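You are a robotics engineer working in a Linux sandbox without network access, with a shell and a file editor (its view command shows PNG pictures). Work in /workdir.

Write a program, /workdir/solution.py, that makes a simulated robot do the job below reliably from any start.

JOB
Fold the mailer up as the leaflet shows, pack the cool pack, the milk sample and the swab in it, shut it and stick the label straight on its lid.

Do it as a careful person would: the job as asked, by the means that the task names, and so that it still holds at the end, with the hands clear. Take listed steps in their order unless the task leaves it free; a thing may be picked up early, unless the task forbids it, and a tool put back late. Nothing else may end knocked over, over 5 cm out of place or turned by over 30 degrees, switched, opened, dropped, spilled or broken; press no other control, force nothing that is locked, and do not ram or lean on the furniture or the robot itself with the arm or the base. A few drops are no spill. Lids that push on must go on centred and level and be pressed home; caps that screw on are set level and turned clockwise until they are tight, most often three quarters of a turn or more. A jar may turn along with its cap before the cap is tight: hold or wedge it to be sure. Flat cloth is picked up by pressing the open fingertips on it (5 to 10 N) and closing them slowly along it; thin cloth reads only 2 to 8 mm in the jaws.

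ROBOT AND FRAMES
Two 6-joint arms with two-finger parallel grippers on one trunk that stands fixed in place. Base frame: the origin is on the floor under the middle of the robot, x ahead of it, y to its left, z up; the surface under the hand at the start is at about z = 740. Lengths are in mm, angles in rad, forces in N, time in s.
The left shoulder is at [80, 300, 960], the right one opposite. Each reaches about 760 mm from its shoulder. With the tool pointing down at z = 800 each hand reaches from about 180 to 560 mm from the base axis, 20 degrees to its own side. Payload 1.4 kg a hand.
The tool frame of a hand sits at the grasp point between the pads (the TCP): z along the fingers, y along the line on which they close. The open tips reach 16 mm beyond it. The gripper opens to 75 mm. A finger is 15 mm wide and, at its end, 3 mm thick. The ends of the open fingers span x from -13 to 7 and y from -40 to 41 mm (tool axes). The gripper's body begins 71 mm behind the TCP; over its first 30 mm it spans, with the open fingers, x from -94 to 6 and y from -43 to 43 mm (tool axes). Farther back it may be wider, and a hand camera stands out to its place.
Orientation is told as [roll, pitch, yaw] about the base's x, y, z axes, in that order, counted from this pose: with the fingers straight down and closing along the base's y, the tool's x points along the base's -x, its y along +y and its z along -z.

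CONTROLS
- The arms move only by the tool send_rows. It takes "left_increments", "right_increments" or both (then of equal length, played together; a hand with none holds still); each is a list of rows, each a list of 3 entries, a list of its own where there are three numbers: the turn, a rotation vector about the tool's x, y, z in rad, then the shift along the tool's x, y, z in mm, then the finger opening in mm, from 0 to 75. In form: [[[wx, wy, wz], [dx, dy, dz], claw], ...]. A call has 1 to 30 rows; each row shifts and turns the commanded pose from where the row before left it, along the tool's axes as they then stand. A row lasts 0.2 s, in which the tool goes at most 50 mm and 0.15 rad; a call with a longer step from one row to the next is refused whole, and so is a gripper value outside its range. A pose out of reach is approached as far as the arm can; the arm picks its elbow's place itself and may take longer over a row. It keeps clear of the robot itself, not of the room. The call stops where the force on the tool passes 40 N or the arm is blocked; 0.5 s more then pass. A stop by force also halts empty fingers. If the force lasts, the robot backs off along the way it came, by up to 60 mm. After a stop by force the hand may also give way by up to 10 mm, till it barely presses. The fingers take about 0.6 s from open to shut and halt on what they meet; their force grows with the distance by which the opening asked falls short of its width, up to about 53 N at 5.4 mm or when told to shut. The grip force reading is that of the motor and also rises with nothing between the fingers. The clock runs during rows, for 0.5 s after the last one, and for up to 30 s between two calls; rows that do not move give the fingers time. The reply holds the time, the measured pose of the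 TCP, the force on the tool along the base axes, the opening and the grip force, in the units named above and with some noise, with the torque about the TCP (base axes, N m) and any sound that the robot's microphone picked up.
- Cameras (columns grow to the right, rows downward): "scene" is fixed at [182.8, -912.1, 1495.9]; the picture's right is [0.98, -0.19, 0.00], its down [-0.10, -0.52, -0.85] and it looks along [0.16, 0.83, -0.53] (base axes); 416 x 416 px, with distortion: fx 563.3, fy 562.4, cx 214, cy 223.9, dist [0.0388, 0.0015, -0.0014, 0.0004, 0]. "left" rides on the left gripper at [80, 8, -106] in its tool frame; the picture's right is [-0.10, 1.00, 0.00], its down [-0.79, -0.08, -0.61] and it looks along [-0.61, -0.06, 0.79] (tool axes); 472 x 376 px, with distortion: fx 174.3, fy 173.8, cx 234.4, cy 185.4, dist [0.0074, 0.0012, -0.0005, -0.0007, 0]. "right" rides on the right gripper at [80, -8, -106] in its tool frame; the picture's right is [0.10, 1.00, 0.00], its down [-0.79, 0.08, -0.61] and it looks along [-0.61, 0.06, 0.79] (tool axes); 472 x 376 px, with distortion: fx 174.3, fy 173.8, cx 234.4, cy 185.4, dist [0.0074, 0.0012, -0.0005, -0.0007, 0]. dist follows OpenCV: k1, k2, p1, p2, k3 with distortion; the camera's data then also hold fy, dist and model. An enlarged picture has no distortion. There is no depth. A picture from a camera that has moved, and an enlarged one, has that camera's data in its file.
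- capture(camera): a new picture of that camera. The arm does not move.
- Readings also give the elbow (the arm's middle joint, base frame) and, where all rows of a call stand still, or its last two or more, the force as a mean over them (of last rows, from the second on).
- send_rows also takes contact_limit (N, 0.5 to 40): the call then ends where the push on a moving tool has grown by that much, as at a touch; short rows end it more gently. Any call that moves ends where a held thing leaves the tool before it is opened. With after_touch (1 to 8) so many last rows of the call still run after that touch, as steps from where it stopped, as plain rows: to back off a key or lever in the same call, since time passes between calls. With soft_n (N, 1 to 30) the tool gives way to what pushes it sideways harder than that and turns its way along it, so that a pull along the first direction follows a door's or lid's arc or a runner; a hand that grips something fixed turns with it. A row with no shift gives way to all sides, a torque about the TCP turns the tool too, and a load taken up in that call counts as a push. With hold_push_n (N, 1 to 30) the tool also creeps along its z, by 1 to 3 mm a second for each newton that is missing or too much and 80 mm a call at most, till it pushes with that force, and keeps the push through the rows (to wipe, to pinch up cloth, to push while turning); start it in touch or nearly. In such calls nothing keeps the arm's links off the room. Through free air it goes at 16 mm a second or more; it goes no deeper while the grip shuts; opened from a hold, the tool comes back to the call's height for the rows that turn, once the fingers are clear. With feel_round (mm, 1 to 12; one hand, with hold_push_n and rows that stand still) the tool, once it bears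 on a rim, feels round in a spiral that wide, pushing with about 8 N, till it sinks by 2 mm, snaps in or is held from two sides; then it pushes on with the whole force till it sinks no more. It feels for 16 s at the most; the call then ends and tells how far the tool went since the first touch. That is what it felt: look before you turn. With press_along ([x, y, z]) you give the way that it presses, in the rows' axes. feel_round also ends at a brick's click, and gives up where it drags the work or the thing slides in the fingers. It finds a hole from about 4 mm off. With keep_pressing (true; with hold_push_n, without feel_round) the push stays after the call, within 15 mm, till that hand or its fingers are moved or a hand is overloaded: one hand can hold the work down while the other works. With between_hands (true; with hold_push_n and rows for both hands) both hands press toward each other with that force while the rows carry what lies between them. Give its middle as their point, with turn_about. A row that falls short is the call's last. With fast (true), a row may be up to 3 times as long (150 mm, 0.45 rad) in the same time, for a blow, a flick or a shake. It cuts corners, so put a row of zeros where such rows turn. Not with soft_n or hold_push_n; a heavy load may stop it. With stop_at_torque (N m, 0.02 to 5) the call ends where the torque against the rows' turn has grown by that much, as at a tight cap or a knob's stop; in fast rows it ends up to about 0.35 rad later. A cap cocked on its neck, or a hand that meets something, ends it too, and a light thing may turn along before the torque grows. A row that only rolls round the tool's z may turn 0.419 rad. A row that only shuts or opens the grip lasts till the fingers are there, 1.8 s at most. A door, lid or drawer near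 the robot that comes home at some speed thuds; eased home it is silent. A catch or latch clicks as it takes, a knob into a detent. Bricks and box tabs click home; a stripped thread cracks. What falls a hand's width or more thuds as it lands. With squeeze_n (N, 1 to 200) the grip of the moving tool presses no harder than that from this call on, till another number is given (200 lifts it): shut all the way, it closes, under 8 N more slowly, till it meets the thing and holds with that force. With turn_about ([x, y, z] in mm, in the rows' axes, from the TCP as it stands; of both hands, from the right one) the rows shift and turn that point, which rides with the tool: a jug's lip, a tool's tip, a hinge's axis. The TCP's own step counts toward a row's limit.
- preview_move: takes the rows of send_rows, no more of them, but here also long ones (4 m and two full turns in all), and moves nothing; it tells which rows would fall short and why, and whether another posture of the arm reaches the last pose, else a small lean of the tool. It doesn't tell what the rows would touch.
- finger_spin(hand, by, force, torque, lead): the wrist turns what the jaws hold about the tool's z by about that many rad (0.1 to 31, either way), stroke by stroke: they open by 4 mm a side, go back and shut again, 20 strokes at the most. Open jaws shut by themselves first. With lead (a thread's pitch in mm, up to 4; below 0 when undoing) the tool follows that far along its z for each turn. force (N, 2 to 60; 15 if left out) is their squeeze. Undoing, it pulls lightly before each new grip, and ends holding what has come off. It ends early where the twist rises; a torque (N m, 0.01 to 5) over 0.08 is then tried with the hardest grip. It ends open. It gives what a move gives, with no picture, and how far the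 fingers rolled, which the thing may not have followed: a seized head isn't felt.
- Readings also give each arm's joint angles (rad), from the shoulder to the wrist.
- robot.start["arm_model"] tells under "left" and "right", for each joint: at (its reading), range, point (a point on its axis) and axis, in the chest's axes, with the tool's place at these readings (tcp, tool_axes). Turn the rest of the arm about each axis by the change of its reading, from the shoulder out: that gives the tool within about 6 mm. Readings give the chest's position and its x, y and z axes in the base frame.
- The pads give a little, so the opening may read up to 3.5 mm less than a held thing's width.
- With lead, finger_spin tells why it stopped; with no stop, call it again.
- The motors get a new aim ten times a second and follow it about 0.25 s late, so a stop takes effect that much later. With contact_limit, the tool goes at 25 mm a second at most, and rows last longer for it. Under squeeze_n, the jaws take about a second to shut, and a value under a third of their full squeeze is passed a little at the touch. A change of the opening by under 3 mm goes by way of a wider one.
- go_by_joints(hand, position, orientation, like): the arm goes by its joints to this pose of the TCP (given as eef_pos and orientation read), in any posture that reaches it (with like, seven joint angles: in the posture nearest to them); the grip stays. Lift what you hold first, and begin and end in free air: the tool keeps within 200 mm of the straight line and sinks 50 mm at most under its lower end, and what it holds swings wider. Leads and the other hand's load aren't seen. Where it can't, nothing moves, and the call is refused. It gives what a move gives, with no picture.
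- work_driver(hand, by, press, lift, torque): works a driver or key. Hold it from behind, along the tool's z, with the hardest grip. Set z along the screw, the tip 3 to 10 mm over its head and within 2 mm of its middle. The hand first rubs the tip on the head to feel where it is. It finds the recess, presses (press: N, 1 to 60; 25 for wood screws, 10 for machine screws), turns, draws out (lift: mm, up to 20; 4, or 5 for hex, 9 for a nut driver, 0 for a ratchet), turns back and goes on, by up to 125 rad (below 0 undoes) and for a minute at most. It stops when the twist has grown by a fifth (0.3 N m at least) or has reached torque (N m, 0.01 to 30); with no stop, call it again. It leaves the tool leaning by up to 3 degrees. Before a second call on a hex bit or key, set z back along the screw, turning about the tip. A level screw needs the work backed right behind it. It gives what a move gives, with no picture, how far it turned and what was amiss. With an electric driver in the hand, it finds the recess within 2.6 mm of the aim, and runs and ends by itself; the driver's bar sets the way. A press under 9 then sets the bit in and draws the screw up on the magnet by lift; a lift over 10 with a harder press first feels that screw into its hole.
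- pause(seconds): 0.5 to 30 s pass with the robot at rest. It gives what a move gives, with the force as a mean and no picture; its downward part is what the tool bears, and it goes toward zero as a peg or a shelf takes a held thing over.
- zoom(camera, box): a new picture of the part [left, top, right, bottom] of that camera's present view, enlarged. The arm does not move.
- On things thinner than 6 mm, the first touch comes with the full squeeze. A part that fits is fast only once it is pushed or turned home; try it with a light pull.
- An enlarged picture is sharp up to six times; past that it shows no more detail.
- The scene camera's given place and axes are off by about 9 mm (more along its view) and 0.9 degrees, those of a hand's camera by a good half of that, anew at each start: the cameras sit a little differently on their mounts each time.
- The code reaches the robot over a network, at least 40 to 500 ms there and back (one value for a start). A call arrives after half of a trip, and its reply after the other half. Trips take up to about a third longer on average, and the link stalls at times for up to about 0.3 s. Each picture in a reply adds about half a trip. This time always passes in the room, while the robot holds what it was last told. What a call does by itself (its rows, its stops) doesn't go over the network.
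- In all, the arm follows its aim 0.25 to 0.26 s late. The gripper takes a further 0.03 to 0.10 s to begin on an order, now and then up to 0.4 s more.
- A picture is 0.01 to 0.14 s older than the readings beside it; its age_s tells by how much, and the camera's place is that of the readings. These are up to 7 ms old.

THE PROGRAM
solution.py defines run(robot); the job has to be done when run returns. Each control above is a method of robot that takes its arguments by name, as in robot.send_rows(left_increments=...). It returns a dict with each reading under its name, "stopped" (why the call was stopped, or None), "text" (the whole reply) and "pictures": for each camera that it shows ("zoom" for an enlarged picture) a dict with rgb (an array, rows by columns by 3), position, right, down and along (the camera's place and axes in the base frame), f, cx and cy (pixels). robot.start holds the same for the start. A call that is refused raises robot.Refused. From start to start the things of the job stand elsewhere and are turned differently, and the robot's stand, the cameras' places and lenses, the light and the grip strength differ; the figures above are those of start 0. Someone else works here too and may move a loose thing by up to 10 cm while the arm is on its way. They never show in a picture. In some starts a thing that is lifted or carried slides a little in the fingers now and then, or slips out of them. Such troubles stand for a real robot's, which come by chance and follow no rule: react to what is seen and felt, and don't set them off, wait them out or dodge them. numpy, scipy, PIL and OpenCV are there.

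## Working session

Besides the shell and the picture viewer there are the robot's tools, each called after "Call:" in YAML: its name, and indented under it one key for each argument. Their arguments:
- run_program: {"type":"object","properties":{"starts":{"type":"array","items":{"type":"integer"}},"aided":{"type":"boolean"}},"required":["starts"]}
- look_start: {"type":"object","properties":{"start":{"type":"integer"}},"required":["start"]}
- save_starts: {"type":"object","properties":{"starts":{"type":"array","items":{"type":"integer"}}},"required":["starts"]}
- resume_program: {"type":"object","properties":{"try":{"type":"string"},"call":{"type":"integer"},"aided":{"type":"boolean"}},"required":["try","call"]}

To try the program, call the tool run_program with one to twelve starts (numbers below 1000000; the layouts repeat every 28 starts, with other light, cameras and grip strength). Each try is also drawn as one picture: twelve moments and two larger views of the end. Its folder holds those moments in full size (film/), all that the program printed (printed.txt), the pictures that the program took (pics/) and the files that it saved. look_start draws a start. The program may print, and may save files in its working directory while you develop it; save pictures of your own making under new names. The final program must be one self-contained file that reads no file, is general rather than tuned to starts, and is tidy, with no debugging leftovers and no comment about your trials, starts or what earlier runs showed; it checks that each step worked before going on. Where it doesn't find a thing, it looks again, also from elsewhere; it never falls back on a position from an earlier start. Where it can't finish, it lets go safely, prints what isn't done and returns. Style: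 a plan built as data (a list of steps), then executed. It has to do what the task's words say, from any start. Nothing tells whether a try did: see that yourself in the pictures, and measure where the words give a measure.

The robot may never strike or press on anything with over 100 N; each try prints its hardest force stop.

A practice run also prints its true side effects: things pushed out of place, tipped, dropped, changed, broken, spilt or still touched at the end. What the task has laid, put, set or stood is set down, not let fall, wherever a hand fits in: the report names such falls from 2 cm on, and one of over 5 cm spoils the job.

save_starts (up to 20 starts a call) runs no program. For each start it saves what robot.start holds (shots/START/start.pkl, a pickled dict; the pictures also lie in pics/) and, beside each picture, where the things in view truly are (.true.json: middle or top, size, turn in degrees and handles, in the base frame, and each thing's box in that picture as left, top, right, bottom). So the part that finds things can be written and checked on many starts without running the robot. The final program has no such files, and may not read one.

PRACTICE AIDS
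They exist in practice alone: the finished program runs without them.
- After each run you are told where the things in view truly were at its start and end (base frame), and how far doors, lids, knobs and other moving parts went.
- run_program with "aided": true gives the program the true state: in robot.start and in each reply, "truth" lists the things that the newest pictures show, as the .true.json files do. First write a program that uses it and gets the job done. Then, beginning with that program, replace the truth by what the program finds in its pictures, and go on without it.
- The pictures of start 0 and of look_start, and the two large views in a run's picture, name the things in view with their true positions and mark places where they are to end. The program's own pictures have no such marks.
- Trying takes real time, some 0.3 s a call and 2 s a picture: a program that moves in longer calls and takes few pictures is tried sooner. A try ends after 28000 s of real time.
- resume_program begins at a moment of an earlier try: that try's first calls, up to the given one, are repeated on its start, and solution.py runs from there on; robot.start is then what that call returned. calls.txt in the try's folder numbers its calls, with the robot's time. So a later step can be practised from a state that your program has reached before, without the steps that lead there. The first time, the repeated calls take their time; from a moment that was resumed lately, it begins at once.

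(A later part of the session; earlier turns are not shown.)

```bash
cd /workdir; for d in runs/102_*; do echo "== $d"; grep "TROUBLE\|CRASH\|BAD\|GAVE\|END" $d/brief.txt | cut -c1-260; done
```

```text
== runs/102_start168
  223 look  (1.2,-0.7,0.1) drift1 front=88 lfe=-19 rfe=-19 | err front+11 BAD
  TROUBLE 239 sol.Trouble: the left front ear stands at only 3 degrees @ check:1773 < fold_front_ear:1813 < perform:2183
END cpu111 floor=0 front=86 back=84 lid=98 tuck=80 lfe=90 lbe=90 lw=94 lo=90 lt=81 li=98 rfe=90 rbe=90 rw=93 ro=90 rt=85 ri=95 cool(2.5,-29.0,2.0) milk(-5.7,38.9,159.0) swab(3.3,-19.9,138.0) labe(3.3,-15.9,-0.0)
== runs/102_start169
END cpu116 floor=0 front=86 back=84 lid=98 tuck=81 lfe=90 lbe=90 lw=94 lo=90 lt=89 li=90 rfe=90 rbe=90 rw=94 ro=90 rt=90 ri=89 cool(7.7,-25.5,178.8) milk(-5.8,41.7,-37.2) swab(1.9,-13.9,-44.2) labe(-1.2,-12.1,-0.2)
== runs/102_start170
  280 look UNSURE (41.4,24.1,25.1) drift48  | err  BAD
  301 look UNSURE (17.3,9.5,22.6) drift20  | err  BAD
END cpu181 floor=0 front=85 back=85 lid=97 tuck=81 lfe=90 lbe=90 lw=94 lo=90 lt=90 li=89 rfe=90 rbe=90 rw=92 ro=90 rt=93 ri=86 cool(-0.3,-24.7,180.0) milk(-4.1,40.5,35.0) swab(2.3,-18.2,137.0) labe(2.4,-12.8,1.0)
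== runs/102_start172
  TROUBLE 447 sol.Trouble: a move ended early (stopped in row 6 (right hand): the force on the tool passed its limit at 40 N (the readings are from after the stop); the commanded pose is now the measured one) @ play:701 < move:679 < move:67 < b
  573 look  (-0.1,0.4,0.2) drift0 ro=0 rt=-0 ri=17 | err front-8 rt+10 ri-12 BAD
  664 look  (-3.7,5.8,0.6) drift7 lo=90 lt=88 li=92 | err lfe-6 lbe+9 BAD
END cpu135 floor=0 front=86 back=84 lid=98 tuck=80 lfe=90 lbe=90 lw=91 lo=90 lt=88 li=91 rfe=90 rbe=90 rw=96 ro=90 rt=88 ri=92 cool(5.5,-28.1,-179.9) milk(-14.4,38.4,-49.9) swab(1.7,-19.4,140.1) labe(3.9,-10.2,0.1)
== runs/102_start175
  TROUBLE 265 sol.Trouble: a move ended early (stopped in row 5 (right hand): the force on the tool passed its limit at 40 N (the readings are from after the stop); the commanded pose is now the measured one) @ play:701 < move:679 < move:67 < b
  344 look  (1.0,0.1,0.2) drift1 lo=0 lt=3 li=15 | err front-4 lt+13 li-11 BAD
END cpu101 floor=0 front=86 back=84 lid=98 tuck=81 lfe=90 lbe=90 lw=94 lo=90 lt=90 li=90 rfe=90 rbe=90 rw=94 ro=90 rt=90 ri=89 cool(0.2,-27.2,179.4) milk(-2.0,42.3,-115.6) swab(-3.0,-16.9,-43.6) labe(4.9,-15.0,-0.6)
== runs/102_start178
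  460 look  (-2.5,4.1,-0.1) drift4 lo=90 lt=88 li=91 | err lfe-5 lbe+9 BAD
END cpu99 floor=0 front=86 back=84 lid=98 tuck=81 lfe=90 lbe=90 lw=94 lo=90 lt=88 li=91 rfe=90 rbe=90 rw=92 ro=90 rt=91 ri=88 cool(9.7,-27.1,0.7) milk(-7.4,41.4,-57.3) swab(-1.9,-14.3,136.7) labe(3.0,-12.7,1.7)
== runs/102_start180
  TROUBLE 383 sol.Trouble: the left inner still lies on the table @ check_raised:1782 < lift_side:1853 < perform:2183
  442 look  (1.3,-0.9,-0.0) drift2 ro=0 rt=3 ri=16 | err rt+12 ri-12 BAD
  496 look  (-0.7,2.8,-0.3) drift5 ro=52 rt=43 ri=64 | err lbe+5 ri-56 BAD
  522 look  (-0.5,3.4,-0.2) drift6 ro=85 rt=30 ri=73 | err front-5 lid+4 lbe+6 lw+5 rfe+4 ro-36 ri-23 BAD
  547 look  (-0.7,4.1,-0.2) drift6 ro=85 rt=30 ri=73 | err front-6 lid+5 lbe+8 lw+6 ro-36 ri-27 BAD
  556 look UNSURE (-11.0,5.7,-2.6) drift12 back=88 | err lid+5 lbe+12 lw+6 ri-27 BAD
  562 look UNSURE (-11.0,5.7,-2.6) drift12 back=88 | err lid+5 lbe+12 lw+6 ri-27 BAD
  TROUBLE 562 sol.Trouble: the mailer isn't as it should be @ look:1346 < check:1771 < close_side:1995 < perform:2183
  568 look UNSURE (-11.0,5.7,-2.6) drift12 back=88 | err lid+5 lbe+12 lw+6 ri-27 BAD
  574 look UNSURE (-11.0,5.7,-2.6) drift12 back=88 | err lid+5 lbe+12 lw+6 ri-27 BAD
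  TROUBLE 574 sol.Trouble: the mailer isn't as it should be @ look:1346 < perform:2180
  580 look UNSURE (-11.0,5.7,-2.6) drift12 back=88 | err lid+5 lbe+12 lw+6 ri-27 BAD
  586 look UNSURE (-11.0,5.7,-2.6) drift12 back=88 | err lid+5 lbe+12 lw+6 ri-27 BAD
  TROUBLE 586 sol.Trouble: the mailer isn't as it should be @ look:1346 < perform:2180
  592 look UNSURE (-11.0,5.7,-2.6) drift12 back=88 | err lid+5 lbe+12 lw+6 ri-27 BAD
  598 look UNSURE (-11.0,5.7,-2.6) drift12 back=88 | err lid+5 lbe+12 lw+6 ri-27 BAD
  TROUBLE 598 sol.Trouble: the mailer isn't as it should be @ look:1346 < perform:2180
GAVE UP
END cpu83 floor=0 front=80 back=88 lid=-1 tuck=-0 lfe=86 lbe=88 lw=-0 lo=1 lt=0 li=18 rfe=89 rbe=90 rw=-1 ro=52 rt=30 ri=73 cool(70.7,327.0,-123.9) milk(198.5,162.8,29.1) swab(187.9,245.3,-19.9) labe(-98.8,-368.8,-25.9)
== runs/102_start181
END cpu116 floor=0 front=86 back=85 lid=98 tuck=81 lfe=90 lbe=90 lw=92 lo=90 lt=90 li=89 rfe=90 rbe=90 rw=96 ro=90 rt=93 ri=87 cool(6.7,-29.1,-178.2) milk(2.4,40.8,147.8) swab(0.4,-19.6,-41.2) labe(5.7,-12.9,0.8)
== runs/102_start188
  418 look  (0.0,-0.6,0.3) drift1 lo=0 lt=4 li=15 | err front-7 lt+9 li-10 BAD
  436 look  (0.4,-0.9,0.2) drift1 ro=0 rt=3 ri=17 | err front-8 lt+9 li-10 rt+14 ri-12 BAD
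END cpu105 floor=0 front=86 back=84 lid=98 tuck=81 lfe=90 lbe=90 lw=96 lo=90 lt=88 li=91 rfe=90 rbe=90 rw=92 ro=90 rt=90 ri=89 cool(5.4,-30.1,-1.0) milk(-3.0,41.9,132.0) swab(2.2,-20.5,136.0) labe(2.3,-12.3,0.0)
== runs/102_start192
  466 look  (1.7,-0.1,-0.2) drift2 ro=0 rt=-0 ri=16 | err lt+9 rt+11 ri-10 BAD
END cpu115 floor=0 front=86 back=84 lid=98 tuck=81 lfe=90 lbe=90 lw=94 lo=90 lt=81 li=98 rfe=90 rbe=90 rw=96 ro=90 rt=88 ri=92 cool(7.6,-23.5,-0.2) milk(-6.2,39.0,-46.2) swab(4.5,-17.0,136.8) labe(-5.4,-12.6,0.8)
== runs/102_start194
  455 look  (1.2,-0.5,0.1) drift2 lo=0 lt=4 li=15 | err lt+12 li-10 BAD
  473 look  (1.1,-1.0,-0.0) drift1 ro=0 rt=-0 ri=18 | err lt+12 li-10 rt+14 ri-13 BAD
END cpu106 floor=0 front=85 back=85 lid=98 tuck=81 lfe=90 lbe=90 lw=92 lo=90 lt=92 li=88 rfe=90 rbe=90 rw=95 ro=90 rt=92 ri=88 cool(2.3,-29.9,-1.4) milk(-5.6,38.9,-112.4) swab(4.1,-22.9,135.6) labe(4.9,-12.9,0.6)
== runs/102_start195
  482 look  (0.6,0.4,0.0) drift1 lo=0 lt=2 li=18 | err front-7 lt+15 li-12 BAD
  500 look  (0.8,0.4,0.0) drift1 ro=0 rt=4 ri=16 | err front-8 lt+15 li-12 rt+11 ri-12 BAD
END cpu129 floor=0 front=85 back=84 lid=98 tuck=80 lfe=90 lbe=90 lw=93 lo=90 lt=88 li=91 rfe=90 rbe=90 rw=95 ro=90 rt=86 ri=93 cool(3.5,-30.4,-177.6) milk(-1.4,39.2,173.4) swab(3.9,-23.2,140.4) labe(5.8,-12.1,-0.6)
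```

```bash
cd /workdir; ls; wc -l src/*; awk '/## 13 /{f=1} f' runs/102_start180/log.txt | grep -v " pv \|travel" | head -150 | cut -c1-220
```

```text
dev
pics
runs
shots
solution.py
src
src_old
start0
tmp
   153 src/a_geometry.py
   188 src/b_arm.py
   177 src/c_mailer.py
    50 src/c_things.py
   226 src/d_rig.py
   335 src/e_vision.py
   233 src/f_bench.py
   398 src/g_hands.py
   427 src/h_job.py
    54 src/i_plan.py
  2241 total
## 13 raise the back wall and roll the right side over its ears @ 442
## 442 slide to (370.0,15.0,0.0)
445 press l[2 109 2]e[2 3 -0] | 
448 press r[2 -106 2]e[2 0 0] | 
449 slide l[52 82 3]e[0 1 1] r[-34 -113 2]e[-2 1 0] | M(0,-11,-17) 
## 457 look (1.7,0.0,0.1) drift10 | err rt+13 ri-11 
460 pinch r[95 -86 40]e[-1 2 3]g2.3 | 
461 swing_back r[58 -86 54]e[-1 1 2]g2.3 | back=46
464 pinch l[60 89 54]e[2 1 1]g2.0 | lbe=90
465 shift_held l[77 154 54]e[-1 -4 1]g2.0 r[65 -22 54]e[-0 -4 2]g2.3 | M(10,63,-2) lbe=87 rbe=93
466 release r[28 -85 91]e[-0 3 2]g24.2 | M(-2,-11,2) rbe=90
467 swing_back l[28 86 39]e[5 -1 2]g2.0 | t1 M(12,-10,5) lbe=84
468 hold_back l[25 94 37]e[1 -3 -0]d38g2.0 | t2 M(12,-10,5) lo=2 lbe=70
## 471 look (0.1,2.7,0.7) drift16 back=92 | err lbe+4 rt+11 ri-12 
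475 stand_strip r[-7 -96 90]e[1 4 4] | t2 M(-1,-1,-1) ri=25 rt=9 ro=81
476 stand_strip r[-8 -183 58]e[0 3 2] | t2 M(-2,-1,-2) ri=18 rt=4 ro=41
477 stand_strip r[-9 -100 45]e[-1 1 -1]g16.0 | t2 M(-2,-1,-2) ro=89
478 stand_strip r[-9 -96 74]e[-1 1 -0]g16.1 | t2 M(-5,0,-4) lbe=73 rw=-3
479 stand_strip r[-7 -91 62]e[1 0 2]g23.5 | M(-4,7,-3) ri=24 rt=17 rbe=93 rw=-5
480 hold_back l[30 105 42]e[6 4 2]g2.0 | M(-3,10,-4) rt=11 rbe=97 ro=91 rfe=96
 !! ['stopped in row 5 (right hand): the held thing left the tool; the commanded pose is now the measured one']
482 roll_strip r[-11 -83 48]e[-3 4 -0]d27g19.6 | M(-5,6,-3) ri=92 rt=56 rbe=89 ro=87 rfe=89
 !! ['stopped in row 13 (right hand): the held thing left the tool; the commanded pose is now the measured one']
 !! ['stopped in row 1 (right hand): the held thing left the tool; the commanded pose is now the measured one']
 !! ['stopped in row 1 (right hand): the held thing left the tool; the commanded pose is now the measured one']
 !! ['stopped in row 1 (right hand): the held thing left the tool; the commanded pose is now the measured one']
 !! ['stopped in row 1 (right hand): the held thing left the tool; the commanded pose is now the measured one']
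489 roll_strip r[-13 -84 7]e[-5 2 -4]g9.4 | M(-2,4,-1) ri=111 rt=69 ro=90
490 lock_strip r[-13 -89 74]e[-5 -3 -2]g21.6 | t2 M(-3,-4,-0) lbe=70 ri=69 rt=46 ro=83
491 lift_off r[-9 -87 109]e[-1 -1 -2]g21.5 | t2 M(-3,-4,-0) ri=65 rt=43 ro=52 rw=-1
492 hold_back l[20 98 37]e[-2 -4 -1]d34g2.0 | t1 M(-2,-4,-1) 
## 496 look (-0.7,2.8,-0.3) drift5 ro=52 rt=43 ri=64 | err lbe+5 ri-56 BAD
499 stand_strip r[-9 -103 46]e[-1 -2 -1]g15.7 | t2 M(0,-3,0) rt=38 ro=89
500 stand_strip r[-7 -94 75]e[1 3 2]g15.8 | t2 
501 stand_strip r[-6 -84 70]e[2 7 10]d18g23.2 | rt=35 rbe=91 rfe=91
502 hold_back l[29 103 41]e[3 -1 2]g2.0 | M(2,2,1) rbe=93 rfe=93
 !! ['stopped in row 5 (right hand): the held thing left the tool; the commanded pose is now the measured one']
 !! ['stopped in row 1 (right hand): the held thing left the tool; the commanded pose is now the measured one']
505 roll_strip r[-10 -85 48]e[-2 2 -0]d26g18.8 | M(2,5,0) ri=108 rt=40 rbe=89 ro=88 rfe=89
507 roll_strip r[-16 -85 6]e[-8 1 -5]g9.8 | M(2,3,0) ri=120 rt=59 ro=90
508 lock_strip r[-11 -86 23]e[-3 0 -3]g20.7 | t1 M(4,-1,2) lbe=69 ri=116 rt=52
509 lock_strip r[-17 -90 4]e[-9 -3 -3]g14.5 | M(4,-1,2) ri=119 rt=58
510 lock_strip r[-12 -90 22]e[-4 -3 -4]g21.6 | t1 M(5,-4,3) rt=53
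511 lock_strip r[-19 -85 4]e[-11 2 -3]g14.6 | M(6,8,1) lbe=71 rt=60
512 lock_strip r[-12 -88 22]e[-4 -2 -4]g20.8 | t1 M(8,-2,4) lbe=67 ri=115 rt=53
513 lock_strip r[-24 -97 2]e[-16 -10 -5]d13g20.1 | M(3,-2,2) ri=120 rt=60
514 lock_strip r[-11 -88 22]e[-3 -2 -4]g21.4 | t1 M(7,-2,4) ri=114 rt=54
515 lock_strip r[-18 -88 3]e[-10 -1 -4]g14.8 | M(7,3,3) lbe=69 ri=119 rt=58
516 lock_strip r[-13 -90 70]e[-5 -4 -6]g21.6 | t2 M(5,-4,3) ri=87 rt=35 ro=85
517 lift_off r[-10 -87 106]e[-2 -1 -5]g21.8 | t1 M(4,-4,3) ri=73 rt=30
518 hold_back l[22 100 37]e[-2 -4 -0]d36g2.0 | t1 M(4,-4,3) 
## 522 look (-0.5,3.4,-0.2) drift6 ro=85 rt=30 ri=73 | err front-5 lid+4 lbe+6 lw+5 rfe+4 ro-36 ri-23 BAD
525 stand_strip r[-10 -102 45]e[-2 -1 -1]g15.7 | t1 M(-0,-3,-0) rt=27 ro=90
526 stand_strip r[-8 -95 75]e[0 2 1]g15.8 | t2 M(-1,-2,-1) 
527 stand_strip r[-6 -85 70]e[2 6 10]d18g24.1 | rbe=92
528 hold_back l[29 102 41]e[3 -2 2]g1.8 | rbe=99 rfe=92
 !! ['stopped in row 5 (right hand): the held thing left the tool; the commanded pose is now the measured one']
530 roll_strip r[-14 -86 45]e[-6 1 -3]d21g19.8 | M(-1,2,-2) ri=114 rt=37 rbe=89 ro=88 rfe=89
532 roll_strip r[-15 -87 7]e[-7 -1 -5]g10.4 | ri=120 rt=60 ro=90
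533 lock_strip r[-12 -86 22]e[-4 0 -4]g21.2 | t1 M(0,-3,-0) ri=116 rt=52
534 lock_strip r[-16 -91 4]e[-8 -4 -3]g14.2 | ri=120 rt=58
535 lock_strip r[-13 -88 20]e[-5 -2 -6]g21.8 | t1 M(3,-3,2) lbe=67 ri=118 rt=53
536 lock_strip r[-21 -85 3]e[-13 2 -4]g14.8 | M(4,6,0) lbe=70 rt=58
537 lock_strip r[-13 -88 23]e[-5 -1 -3]g21.6 | t1 M(7,-3,4) lbe=66 ri=114 rt=53
538 lock_strip r[-25 -93 2]e[-17 -6 -5]d14g14.9 | M(3,-3,2) ri=120 rt=58
539 lock_strip r[-14 -89 20]e[-6 -3 -6]g20.6 | t1 M(6,-5,3) ri=118 rt=52
540 lock_strip r[-22 -88 3]e[-14 -1 -4]g14.5 | M(5,1,2) ri=120 rt=57
541 lock_strip r[-12 -90 71]e[-4 -4 -5]g21.7 | t1 M(4,-4,2) ri=83 rt=33 ro=85
542 lift_off r[-10 -87 107]e[-2 -1 -4]g21.6 | t1 M(4,-4,2) ri=73 rt=30
543 hold_back l[21 100 35]e[-2 -3 -1]d35g1.8 | t1 M(4,-4,2) 
## 547 look (-0.7,4.1,-0.2) drift6 ro=85 rt=30 ri=73 | err front-6 lid+5 lbe+8 lw+6 ro-36 ri-27 BAD
548 hold_back l[24 84 41]e[1 -3 3]g1.8 | M(0,-4,1) lbe=92 back=88 front=82
549 release l[-5 84 77]e[-2 -1 -1]g24.4 | t24 M(2,-5,2) lbe=88 ro=52
## 556 look UNSURE (-11.0,5.7,-2.6) drift12 back=88 | err lid+5 lbe+12 lw+6 ri-27 BAD
## 562 look UNSURE (-11.0,5.7,-2.6) drift12 back=88 | err lid+5 lbe+12 lw+6 ri-27 BAD
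## TROUBLE 562 sol.Trouble: the mailer isn't as it should be @ look:1346 < check:1771 < close_side:1995 < perform:2183
## 568 look UNSURE (-11.0,5.7,-2.6) drift12 back=88 | err lid+5 lbe+12 lw+6 ri-27 BAD
## 574 look UNSURE (-11.0,5.7,-2.6) drift12 back=88 | err lid+5 lbe+12 lw+6 ri-27 BAD
## TROUBLE 574 sol.Trouble: the mailer isn't as it should be @ look:1346 < perform:2180
## 580 look UNSURE (-11.0,5.7,-2.6) drift12 back=88 | err lid+5 lbe+12 lw+6 ri-27 BAD
## 586 look UNSURE (-11.0,5.7,-2.6) drift12 back=88 | err lid+5 lbe+12 lw+6 ri-27 BAD
## TROUBLE 586 sol.Trouble: the mailer isn't as it should be @ look:1346 < perform:2180
## 592 look UNSURE (-11.0,5.7,-2.6) drift12 back=88 | err lid+5 lbe+12 lw+6 ri-27 BAD
## 598 look UNSURE (-11.0,5.7,-2.6) drift12 back=88 | err lid+5 lbe+12 lw+6 ri-27 BAD
## TROUBLE 598 sol.Trouble: the mailer isn't as it should be @ look:1346 < perform:2180
## GAVE UP
===== 598 end t=1082 cpu=82
## END cpu83 floor=0 front=80 back=88 lid=-1 tuck=-0 lfe=86 lbe=88 lw=-0 lo=1 lt=0 li=18 rfe=89 rbe=90 rw=-1 ro=52 rt=30 ri=73 cool(70.7,327.0,-123.9) milk(198.5,162.8,29.1) swab(187.9,245.3,-19.9) labe(-98.8,-368.8,-25.
```

```bash
cd /workdir; cat src/h_job.py
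```

```text
# ---------------------------------------------------------------- the steps

TUCK_FOLDED = 51
SCOOP = [(210, 6, 30), (201, 27, 34), (189, 49, 38), (171, 68, 42), (146, 81, 45), (122, 84, 45), (98, 84, 45)]


class Job(Hands):
    """The steps of the job.  Each goes on from what is seen, and raises Trouble unless it has worked."""

    def check(self, flap, least):
        self.look()
        if self.box.angles[flap] < least:
            raise Trouble(f"the {title(flap)} stands at only {self.box.angles[flap]:.0f} degrees")

    def rise(self, flap, u, v):
        """How high over the table a point of a flap is."""
        return apply(self.box.frame(flap), (u, v, 0))[2]

    def check_raised(self, flap, u, v):
        self.look()
        if self.rise(flap, u, v) < 12:
            raise Trouble(f"the {title(flap)} still lies on the table")

    def lift_front(self):
        if self.rise("front", -120, 0) < 12:
            self.press(self.left, vec(25, 5, 2.5), stance(-25, 10, 30), 16)
            self.expect("front", 18, 0, 45)
            self.prise(self.right, -U, vec(-59, -50, 0), 61, lambda lean: stance(90, -lean, -3))
            self.check_raised("front", -120, 0)

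    def fold_front(self):
        def leaning(angle):
            return stance(90, np.interp(angle, [20, 50, 110, 140], [-8, -11, -11, -5]), -np.clip((angle - 70) / 2.5, 0, 25))

        self.press(self.left, vec(38, 38, 2.5), stance(-50, 8, 26), 18)
        self.go(self.left, [At(push=-18 * UP - 4 * U)])
        self.crease(self.right, "front", (-106, -55), leaning, 151, 14,
                    grip_at=lambda angle: np.interp(angle, [35, 85], [72, 26]))
        for s in SIDES:
            self.expect(("front ear", s), -20, -50, 10)
        self.expect("front", 90, 10, 110, [{("front ear", s): ears for s in SIDES} for ears in (-28, -14, 0)])
        self.lift_off(self.right, 45)
        self.lift_off(self.left)
        self.check("front", 72)

    def fold_front_ear(self, s):
        arm, holder, ear = self.arm[s], self.arm[-s], ("front ear", s)
        self.press(holder, vec(30, -70 * s, 2.5), stance(20 * s, 0, -25 * s), 10)
        self.crease(arm, ear, (-97, 128 * s), lambda a: stance(s * np.interp(a, [0, 140], [55, -45]), 0, 12 * s), 154)
        self.lift_off(arm, 50)
        self.lift_off(holder)
        self.expect("front", self.box.angles["front"], 50, 110)
        self.check(ear, 79)

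    def right_front(self):
        """Stands the front wall upright, which folding its ears has bent back."""
        if self.box.angles["front"] < 85:
            self.press(self.left, vec(38, 38, 2.5), stance(-50, 8, 26), 12)
            self.crease(self.right, "front", (-106, -55), lambda a: stance(90, -11, -10), 97, 0, 0.5)
            self.expect("front", 88, 60, 110)
            self.lift_off(self.right, 45)
            self.lift_off(self.left)
            self.check("front", 83)

    def lift_back_ear(self, s):
        ear = ("back ear", s)
        if self.rise(ear, 85, 143.5 * s) < 12:
            self.press(self.arm[-s], vec(80, -15 * s, 2.5), stance(0, -10, -12 * s), 15)
            self.expect(ear, 22, 0, 45)
            self.prise(self.arm[s], V * s, vec(85, 87.6 * s, 0), 56, lambda lean: stance(0, 0, lean * s))
            self.check_raised(ear, 85, 143.5 * s)

    def fold_back_ear(self, s):
        arm, holder, ear = self.arm[s], self.arm[-s], ("back ear", s)
        self.press(holder, vec(80, -15 * s, 2.5), stance(0, -10, -12 * s), 15)
        self.crease(arm, ear, (85, 130.5 * s), lambda a: stance(0, -5, s * np.clip(a / 4, 3, 25)), 150, 13)
        self.lift_off(arm, 45)
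        self.lift_off(holder)
        self.check(ear, 76)

    def expect_strip(self, s, likely, others):
        """Notes the shape that a side's strip is likely to have, and those it may have instead."""
        self.box.angles.update(zip(strip(s), likely))
        self.unsure.update({name: [] for name in strip(s)})
        self.unsure["outer", s] = [dict(zip(strip(s), shape)) for shape in [likely] + others]

    def lift_side(self, s):
        flap = ("inner", s)
        if self.rise(flap, 0, 219.5 * s) < 12:
            self.press(self.arm[-s], vec(0, -20 * s, 2.5), stance(0, 0, -10 * s), 16)
            self.expect_strip(s, (0, 4, 18), STRIP_LIFTED)
            self.prise(self.arm[s], V * s, vec(0, 154.5 * s, 0), 65, lambda lean: stance(0, 0, lean * s))
            self.check_raised(flap, 0, 219.5 * s)

    def swing_back(self, s, end, leans):
        """Turns the back wall up by one of its ears, gripped firmly; the other hand hands it over."""
        arm, partner, ear, start = self.arm[s], self.arm[-s], ("back ear", s), self.box.angles["back"]

        def at(angle, lean):
            F = self.box.bent({ear: 90, "back": angle}).frame(ear)
            return At(apply(F, (95, 124 * s, CARD / 2)), stance(0, lean + start - angle + 3 * s))

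        def room(lean):
            first, last = (self.box.place @ pose(*at(angle, lean)[:2]) for angle in (start, end))
            return min(12, *(arm.slack(arm.posture(tip), 36).min() for tip in (first @ pose(-32 * UP), last)))

        lean = max(leans, key=room)
        self.pinch(arm, *at(start, lean)[:2], 32, 36)
        if partner.engaged:
            self.shift_held(BOX_POSES)
            self.release(partner)
        self.go(arm, [at(a, lean) for a in spaced(start, end, 4)[1:]] + [At(push=-2 * UP)], 8)
        self.box.angles.update({ear: 90, "back": end})

    def shift_held(self, needs):
        """While both hands hold the mailer, takes it to where these poses can be reached."""
        goal = self.work_place(needs)
        if goal is not self.box.place:
            grips = {arm: self.aimed(arm) for arm in self.arm.values()}
            self.rig.move({arm: [At(M[:3, 3], M[:3, :3]), At()] for arm, M in grips.items()}, goal, 6)
            self.box.place = goal

    def raise_back(self):
        """Leaves the left hand holding the back wall up by its ear."""
        lying = self.box.angles["back"] < 25
        self.make_ready(BACK_POSES if lying else BACK_POSES[-1:] + ROLL_POSES[-1])
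        if lying:
            self.swing_back(-1, 45, range(0, 31, 5))
        self.swing_back(1, 90, [0])
        self.hold_back(90, 75, 12)
        self.expect("back", 88, 30, 100)

    def hold_back(self, back, ear, force):
        """Moves the left hand, which grips the back wall's ear, and presses the mailer down by it."""
        flap, box = ("back ear", 1), self.box.bent({"back": back, ("back ear", 1): ear})
        M = box.frame(flap) @ inverse(self.box.frame(flap)) @ self.aimed(self.left)
        self.go(self.left, [At(M[:3, 3], M[:3, :3], push=-force * (UP + V / 6)), At()], 8)
        self.box = box

    def at_strip(self, s, out, z, tilt, grip=0, across=0, down=0):
        """A waypoint for the inner fingertip's leading corner, with the hand tilted outward."""
        R = about(U, -s * tilt) @ stance(0, np.interp(out, [105, 180], [-32, -5]))
        corner, push = R @ (6, -s * grip / 2, 0) * (0, 1, 1), -s * V * across - UP * down
        return At(vec(-8, out * s, z) - corner + push * (0.4, 0.4, 0.1), R, grip, push)

    def stand_strip(self, s):
        """Scoops a side's strip up, stands its wall upright and begins to bend the rest over it.

        The fingertip never slides down over a crease, in which it might catch; and it pushes
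        so high up the wall that the strip's end stays clear of the gripper's body.
        """
        arm, at, angles = self.arm[s], partial(self.at_strip, s), self.box.angles
        lying = angles["outer", s] < 35 and angles["top", s] < 28
        self.reach(arm, *at(232, 18, 25)[:2])
        self.expect_strip(s, STRIP_LOCKED, STRIP_LIFTED + STRIP_SPRUNG)
        if lying:
            self.go(arm, [at(230, 5, 25)] + [at(*key, 0, 0.8) for key in SCOOP] + [At()] * 10, 6)
            self.go(arm, [at(150, 80, 45), at(185, 55, 45)], 12)
        upright = at(94, 50, 45, 16, 1.8)
        self.go(arm, [at(180, 20, 45), at(146, 21, 45), at(128, 38, 45, 0, 0.7), at(110, 48, 45, 16, 1.2),
                      upright, At()], 7)
        self.box.place = self.box.place @ pose(V * np.clip(self.where(arm)[1, 3] - upright.p[1], -8, 8))
        self.go(arm, [at(93, 68, 45, 16, 1.5), at(90, 77, 45, 16, 2)], 8)
        self.go(arm, [at(84, 76, 45, 16, 3, 0.5), at(81, 70, 45, 17, 2.5, 2.5), at(81, 67, 45, 24, 2, 3)], 3)

    def roll_strip(self, s):
        """Rolls the strip down inside the wall.

        The weaker crease would take all the bending, so the inner finger goes down right
        beside the wall's top, while the outer one keeps the wall upright.
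        """
        arm, at = self.arm[s], partial(self.at_strip, s)
        self.go(arm, [at(80, 59, 42, 24, 1.5, 6), at(79, 51, 32, 18, 1.5, 8)], 3)
        self.rig.wait(4)
        with suppress(Trouble):
            self.go(arm, [at(70, 38, 14, 26, 1, 6), at(72, 24, 0, 24, 0, 6), at(76, 13, -3, 21, 0, 5), At(),
                          at(79, 11, -5, 16, 0, 5), at(82, 8, -5, 9, 0, 5), At(), At()], 10)

    def lock_strip(self, s, clicks):
        """Wipes down the double wall while pinching it, till its tabs click; then presses them home."""
        arm = self.arm[s]
        astride = self.rig.width(arm) > 9.5
        for lean, tightest, force in [(5, 9, 6), (8, 7, 10), (3, 5, 14), (5, 5, 10)]:
            if astride and self.rig.clicks < clicks:
                self.go(arm, [At(grip=21, push=NONE), At(vec(-8, 86.5 * s, 26), stance(0, -32, -lean * s))], 8)
                self.go(arm, [At(vec(-8, 87 * s, 23), push=-force * UP), At(vec(-8, 87 * s, 12), grip=tightest),
                              At(), At(), At(vec(-8, 87 * s, 7), grip=15), At()], 1.2)
        self.go(arm, [At(grip=22, push=NONE), At(vec(-8, 87 * s, 16), stance(0, -32)), At(vec(-8, 86 * s, 76))], 12)
        if self.rig.clicks >= clicks - 1:
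            self.go(arm, [At(grip=3), At(), At(vec(-8, 85.5 * s, 67))], 5)
            self.go(arm, [At(vec(-8, 85.5 * s, 62), push=-16 * UP), At(), At()], 5)

    def roll_side(self, s, clicks):
        """One go at a side; tells whether it has locked.

        The wall's top only fits in if the back wall doesn't lean inward.
        """
        try:
            self.stand_strip(s)
            if s < 0:
                self.hold_back(86, 75, 0)
            self.roll_strip(s)
            self.lock_strip(s, clicks)
        except Trouble as trouble:
            print(f"Rolling the {SIDES[s]} side: {trouble}.")
            self.release(self.arm[s], 20, 50)
        self.lift_off(self.arm[s], 35)
        if s < 0 and self.rig.clicks <= clicks - 2:
            self.hold_back(90, 75, 12)
        self.expect_strip(s, STRIP_LOCKED if self.rig.clicks > clicks - 2 else (60, 50, 62), STRIP_SPRUNG)
        self.look()
        return self.locked(s, clicks)

    def locked(self, s, clicks):
        return self.rig.clicks >= clicks and self.box.angles["outer", s] > 78

    def close_side(self, s):
        """Rolls a side wall over its ears, while the other hand holds the mailer."""
        holder, clicks = self.arm[-s], self.clicks_due.setdefault(s, self.rig.clicks + 2)
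        if not self.locked(s, clicks):
            try:
                if s < 0:
                    self.raise_back()
                    self.look()
                else:
                    self.make_ready(ROLL_POSES[1][:2])
                    self.pinch(holder, vec(-61, -35, 38), stance(90, -6, -40))
                    self.go(holder, [At(push=-6 * UP + V - U)])
                any(self.roll_side(s, clicks) for _ in range(ROUNDS))
                if s < 0:
                    self.hold_back(86, 100, 0)
                self.release(holder)
            finally:
                self.expect("back", self.box.angles["back"], 0, 100)
            self.check(("outer", s), 78)
        if self.rig.clicks < clicks - 1:
            raise Trouble("its tabs haven't clicked")
        self.box.angles.update(zip(strip(s), STRIP_LOCKED))

    def pack(self, name):
        """Puts an item in; one that lies awkwardly is first set down nearer, for another grip."""
        for spares in (self.spare_places(name, self.box.points()), []):
            goal = self.box.place @ PACKED[name]
            self.carry(name, [goal] + spares)
            if norm((self.items[name] - goal)[:3, 3]) < 1:
                place, score = fit_marks(self.look(), ITEMS[name].marks[:1], self.items[name], (6, 3))
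                place = inverse(self.box.place) @ place
                if score > 0.2 and (abs(place[:2, 3]) < (40, 62)).all():
                    self.packed[name] = place
                    del self.items[name]
                    return
        raise Trouble(f"the {name} isn't in the box")

    def lid_stance(self, s):
        return stance(-90 * s, (90 - self.box.angles["back"] - self.box.angles["lid"]) * 1.4, 45 * s)

    def fold_wing(self, s):
        arm, holder = self.arm[s], self.arm[-s]
        self.expect("lid", self.box.angles["lid"], -25, 40)
        self.pinch(holder, apply(self.box.frame("lid"), (218, -47 * s, CARD / 2)), self.lid_stance(-s), 70, 40)
        self.crease(arm, ("wing", s), (190, 120 * s),
                    lambda a: stance(-90 * s, np.interp(a, [0, 160], [15, -20]), 45 * s), 142, run_up=24)
        self.release(arm, 0, 50)
        self.release(holder, 40, 80)
        self.check(("wing", s), 72)

    def back_up(self):
        """Sets the right fingertips behind the back wall, so that the box can't slide away.

        Returns their waypoint for each force that they have to take.
        """
        R = stance(0, 22, -58)
        p = self.touching(self.right, self.box, "back", (103, LID_LINE), R)
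        self.reach(self.right, p + 20 * U, R)
        self.go(self.right, [At(p)], 6)
        return lambda force: At(p - 0.4 * max(force, 0) * U, push=-max(force, 0) * U)

    def back_off(self):
        self.go(self.right, [At(self.aimed(self.right)[:3, 3] + 20 * U, push=NONE)], 8)
        self.right.engaged = False

    def fold_tuck(self):
        """Leaves the tuck flap half folded, so that it will spring against the front wall."""
        arm, rest = self.left, self.box.angles["tuck"]
        peak = 86 if abs(rest) < 16 else 100 if rest < TUCK_FOLDED else 66 - rest / 2
        grip = pose((260, 20, CARD / 2), self.box.frame("lid")[:3, :3].T @ self.lid_stance(1))
        backing = self.back_up()

        def at(angle, force):
            M = self.box.bent({"tuck": angle}).frame("tuck") @ grip
            return At(M[:3, 3] + 0.4 * force * U, M[:3, :3], 0, force * U), backing(force)

        self.pinch(arm, *at(rest, 0)[0][:2], 65, 40)
        self.expect("tuck", TUCK_FOLDED, 0, 90)
        self.both(arm, self.right, [at(a, (0.4 + a / 90) * (peak > rest)) for a in spaced(rest, peak, 6)] + [(At(), At())] * 25
                  + [at(a, 0) for a in spaced(peak, TUCK_FOLDED, 6)], 20)
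        self.release(arm, 24, 65)
        self.back_off()
        self.expect("lid", self.box.angles["lid"], -25, 40)
        self.check("tuck", 38)

    def raise_lid(self):
        """Sweeps a lid that has sprung half open upright again, by the tuck flap's edge."""
        edges = [apply(self.box.bent({"lid": lid}).frame("tuck"), (294, LID_LINE, 0)) - 24 * UP
                 for lid in spaced(self.box.angles["lid"], -18, 6)]
        backing = self.back_up()
        self.reach(self.left, edges[0] - 22 * U, astride(0))
        self.expect_lid(5)
        self.both(self.left, self.right, [(At(p, push=U), backing(1)) for p in edges] + [(At(), At())] * 12
                  + [(At(edges[-1] - 70 * U, push=NONE), backing(0))], 8)
        self.lift_off(self.left, 40)
        self.back_off()
        self.look()

    def expect_lid(self, angle):
        self.expect("lid", angle, -20, 105, [{"tuck": tuck} for tuck in (-10, 20, 50, 80)])
        self.expect("tuck", 50, -45, 105)

    def tuck_in(self):
        """One finger steers the tuck flap in, without sliding on it; the other then presses the lid down.

        A push on the flap only bends it where the lid's own spring stands against it.  Bent too
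        little it misses the box, and too much it jams on the wings; so the arms' lag is made up for.
        """
        arm, relaxed, shut = self.left, self.box.bent({}), 180 - self.box.angles["back"]
        upright, rest, backing = shut - relaxed.angles["lid"], relaxed.angles["tuck"], self.back_up()

        def steer(rise, tuck):
            box, tilt = relaxed.bent({"lid": shut - rise, "tuck": tuck}), min(rise - 53, -5)
            p = apply(box.frame("tuck"), (274, LID_LINE, 0))
            push = chain_push(box, relaxed, p)
            return At(p + about(V, tilt) @ U * 24 + push * (0.4, 0.4, 0.1), astride(tilt), 48, push), backing(push[0])

        def press(rise, tilt, across, down):
            p = apply(relaxed.bent({"lid": shut - rise}).frame("lid"), (198, LID_LINE, 0))
            return At(p - about(V, tilt) @ U * 24, astride(tilt), 48, across * U - down * UP), backing(across)

        keys = [(upright, rest), (upright - 14, rest + 5), (66, rest + 13), (55, rest + 26), (49, 90),
                (44, 102), (31, 102), (22, 99)]
        path = [steer(*key) for a, b in zip(keys, keys[1:]) for key in np.linspace(a, b, 5)[1:]]
        path += [press(*key) for key in ((17, -20, 3, 3), (12, -9, 1, 3), (7, -1, 0, 3), (3, 4, 0, 4),
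                                         (0, 6, 0, 6), (-2, 6, 0, 8))]
        start = steer(*keys[0])[0]
        self.reach(arm, start.p - 25 * relaxed.frame("tuck")[:3, 2], start.R, start.grip)
        self.expect_lid(55)
        self.both(arm, self.right, path[:12], 6)
        shift = U * np.clip((self.lag(self.right) - self.lag(arm)) @ U - 2, -10, 3)
        self.both(arm, self.right, [(at._replace(p=at.p + shift), behind) for at, behind in path[12:]], 6)
        self.rig.wait(5)
        self.back_off()

    def shut_lid(self):
        edge = apply(self.box.frame("tuck"), (294, 0, 0))
        if edge[2] < 55 and edge[0] > -66:
            self.press(self.left, apply(self.box.frame("lid"), (215, LID_LINE, 0)), astride(0), 3)
            self.expect_lid(55)
            self.go(self.left, [At(vec(-30, LID_LINE, 60), push=-8 * UP)] + [At()] * 25, 5)
        else:
            if self.box.angles["lid"] > 20:
                self.raise_lid()
            if not 38 < self.box.angles["tuck"] < 66:
                self.fold_tuck()
            self.tuck_in()
        self.lift_off(self.left, 110)
        self.check("lid", 172 - self.box.angles["back"])

    def label_stance(self):
        """The pinch on the label's free end, with the camera on the side that leaves the arm more room."""
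        def room(R):
            return min(self.right.slack(self.right.posture(self.label @ pose(p, R)), 36).min()
                       for p in (vec(-29, 0, 2) - 35 * R[:, 2], vec(15, 0, 90)))

        usual, other = (about(V, -40) @ stance(yaw) for yaw in (90, -90))
        return usual if room(usual) > min(room(other), 2) else other

    def stick_label(self):
        arm, rig, start, end = self.right, self.rig, vec(-29, 0, 2), vec(-35, -13, 63)
        self.label = self.inspect(arm, "label", self.label)
        R, slope = self.label_stance(), vec(1 - cos(55), 0, sin(55))
        self.make_ready(poses((-1, end + 17 * slope, R, 10), (-1, end + 77 * slope + 22 * UP, R, 0),
                              (-1, end + vec(-55, 0, 30), R, 10), (1, (-33, -13, 61), stance(-90, 0, 25), 0)))
        self.travel(arm, self.label @ pose(start - 35 * R[:, 2], R), 36)
        arm.engaged = True
        rig.move({arm: [At(start), At(), At(vec(-25, 0, 15), grip=14), At(grip=0), At(), At(), At()]}, self.label, 5)
        rig.move({arm: [At(vec(-32, 0, 0) + far * slope) for far in spaced(20, 110, 10)]}, self.label, 5)
        arm.load = lattice((0, -30, 0), (80, 30, 0), 10).reshape(-1, 3) @ about(V, 65).T @ R
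        path = [At(end + far * slope) for far in spaced(77, 17, 6)] + [At(push=-UP)]
        self.reach(arm, path[0].p + 22 * UP, R)
        self.go(arm, path, 5)
        arm.load = NO_POINTS
        self.press(self.left, vec(10, -13, 62), stance(-90, 12, 35), 8)
        p = self.aimed(arm)[:3, 3]
        self.go(arm, [At(grip=10), At(), At(), At(p - 12 * U - 3 * UP), At(p - 30 * U - 3 * UP), At(p - 60 * U + 20 * UP)], 4)
        arm.engaged = False
        self.lift_off(self.left)
        self.press(self.left, vec(-33, -13, 61), stance(-90, 0, 25), 8)
        self.lift_off(self.left)
        if self.label_print()[0] < 0.04:
            raise Trouble("the label isn't on the lid")

    def label_print(self):
        return np.mean([find_print(view, self.box.place @ pose((0, -13, 63))) for view in self.look()], axis=0)

    def check_label(self):
        if abs(askew := self.label_print()[1]) > 8:
            raise Trouble(f"the label is {abs(askew):.0f} degrees askew")

    def stand_back(self):
        self.let_go()
        for arm in self.arm.values():
            with suppress(Trouble):
                self.park(arm)

    def perform(self, step):
        """Does a step, and after a mishap looks again and does it anew.  Tells whether it worked."""
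        for attempt in range(TRIES):
            try:
                if attempt and self.leaflet is not None:
                    self.let_go()
                    self.look(far=32)
                if step.needs:
                    self.make_ready(step.needs)
                step.action(self, *step.arguments)
                return True
            except Trouble as trouble:
                print(f"Trying to {step.words}: {trouble}.")
        return False
```

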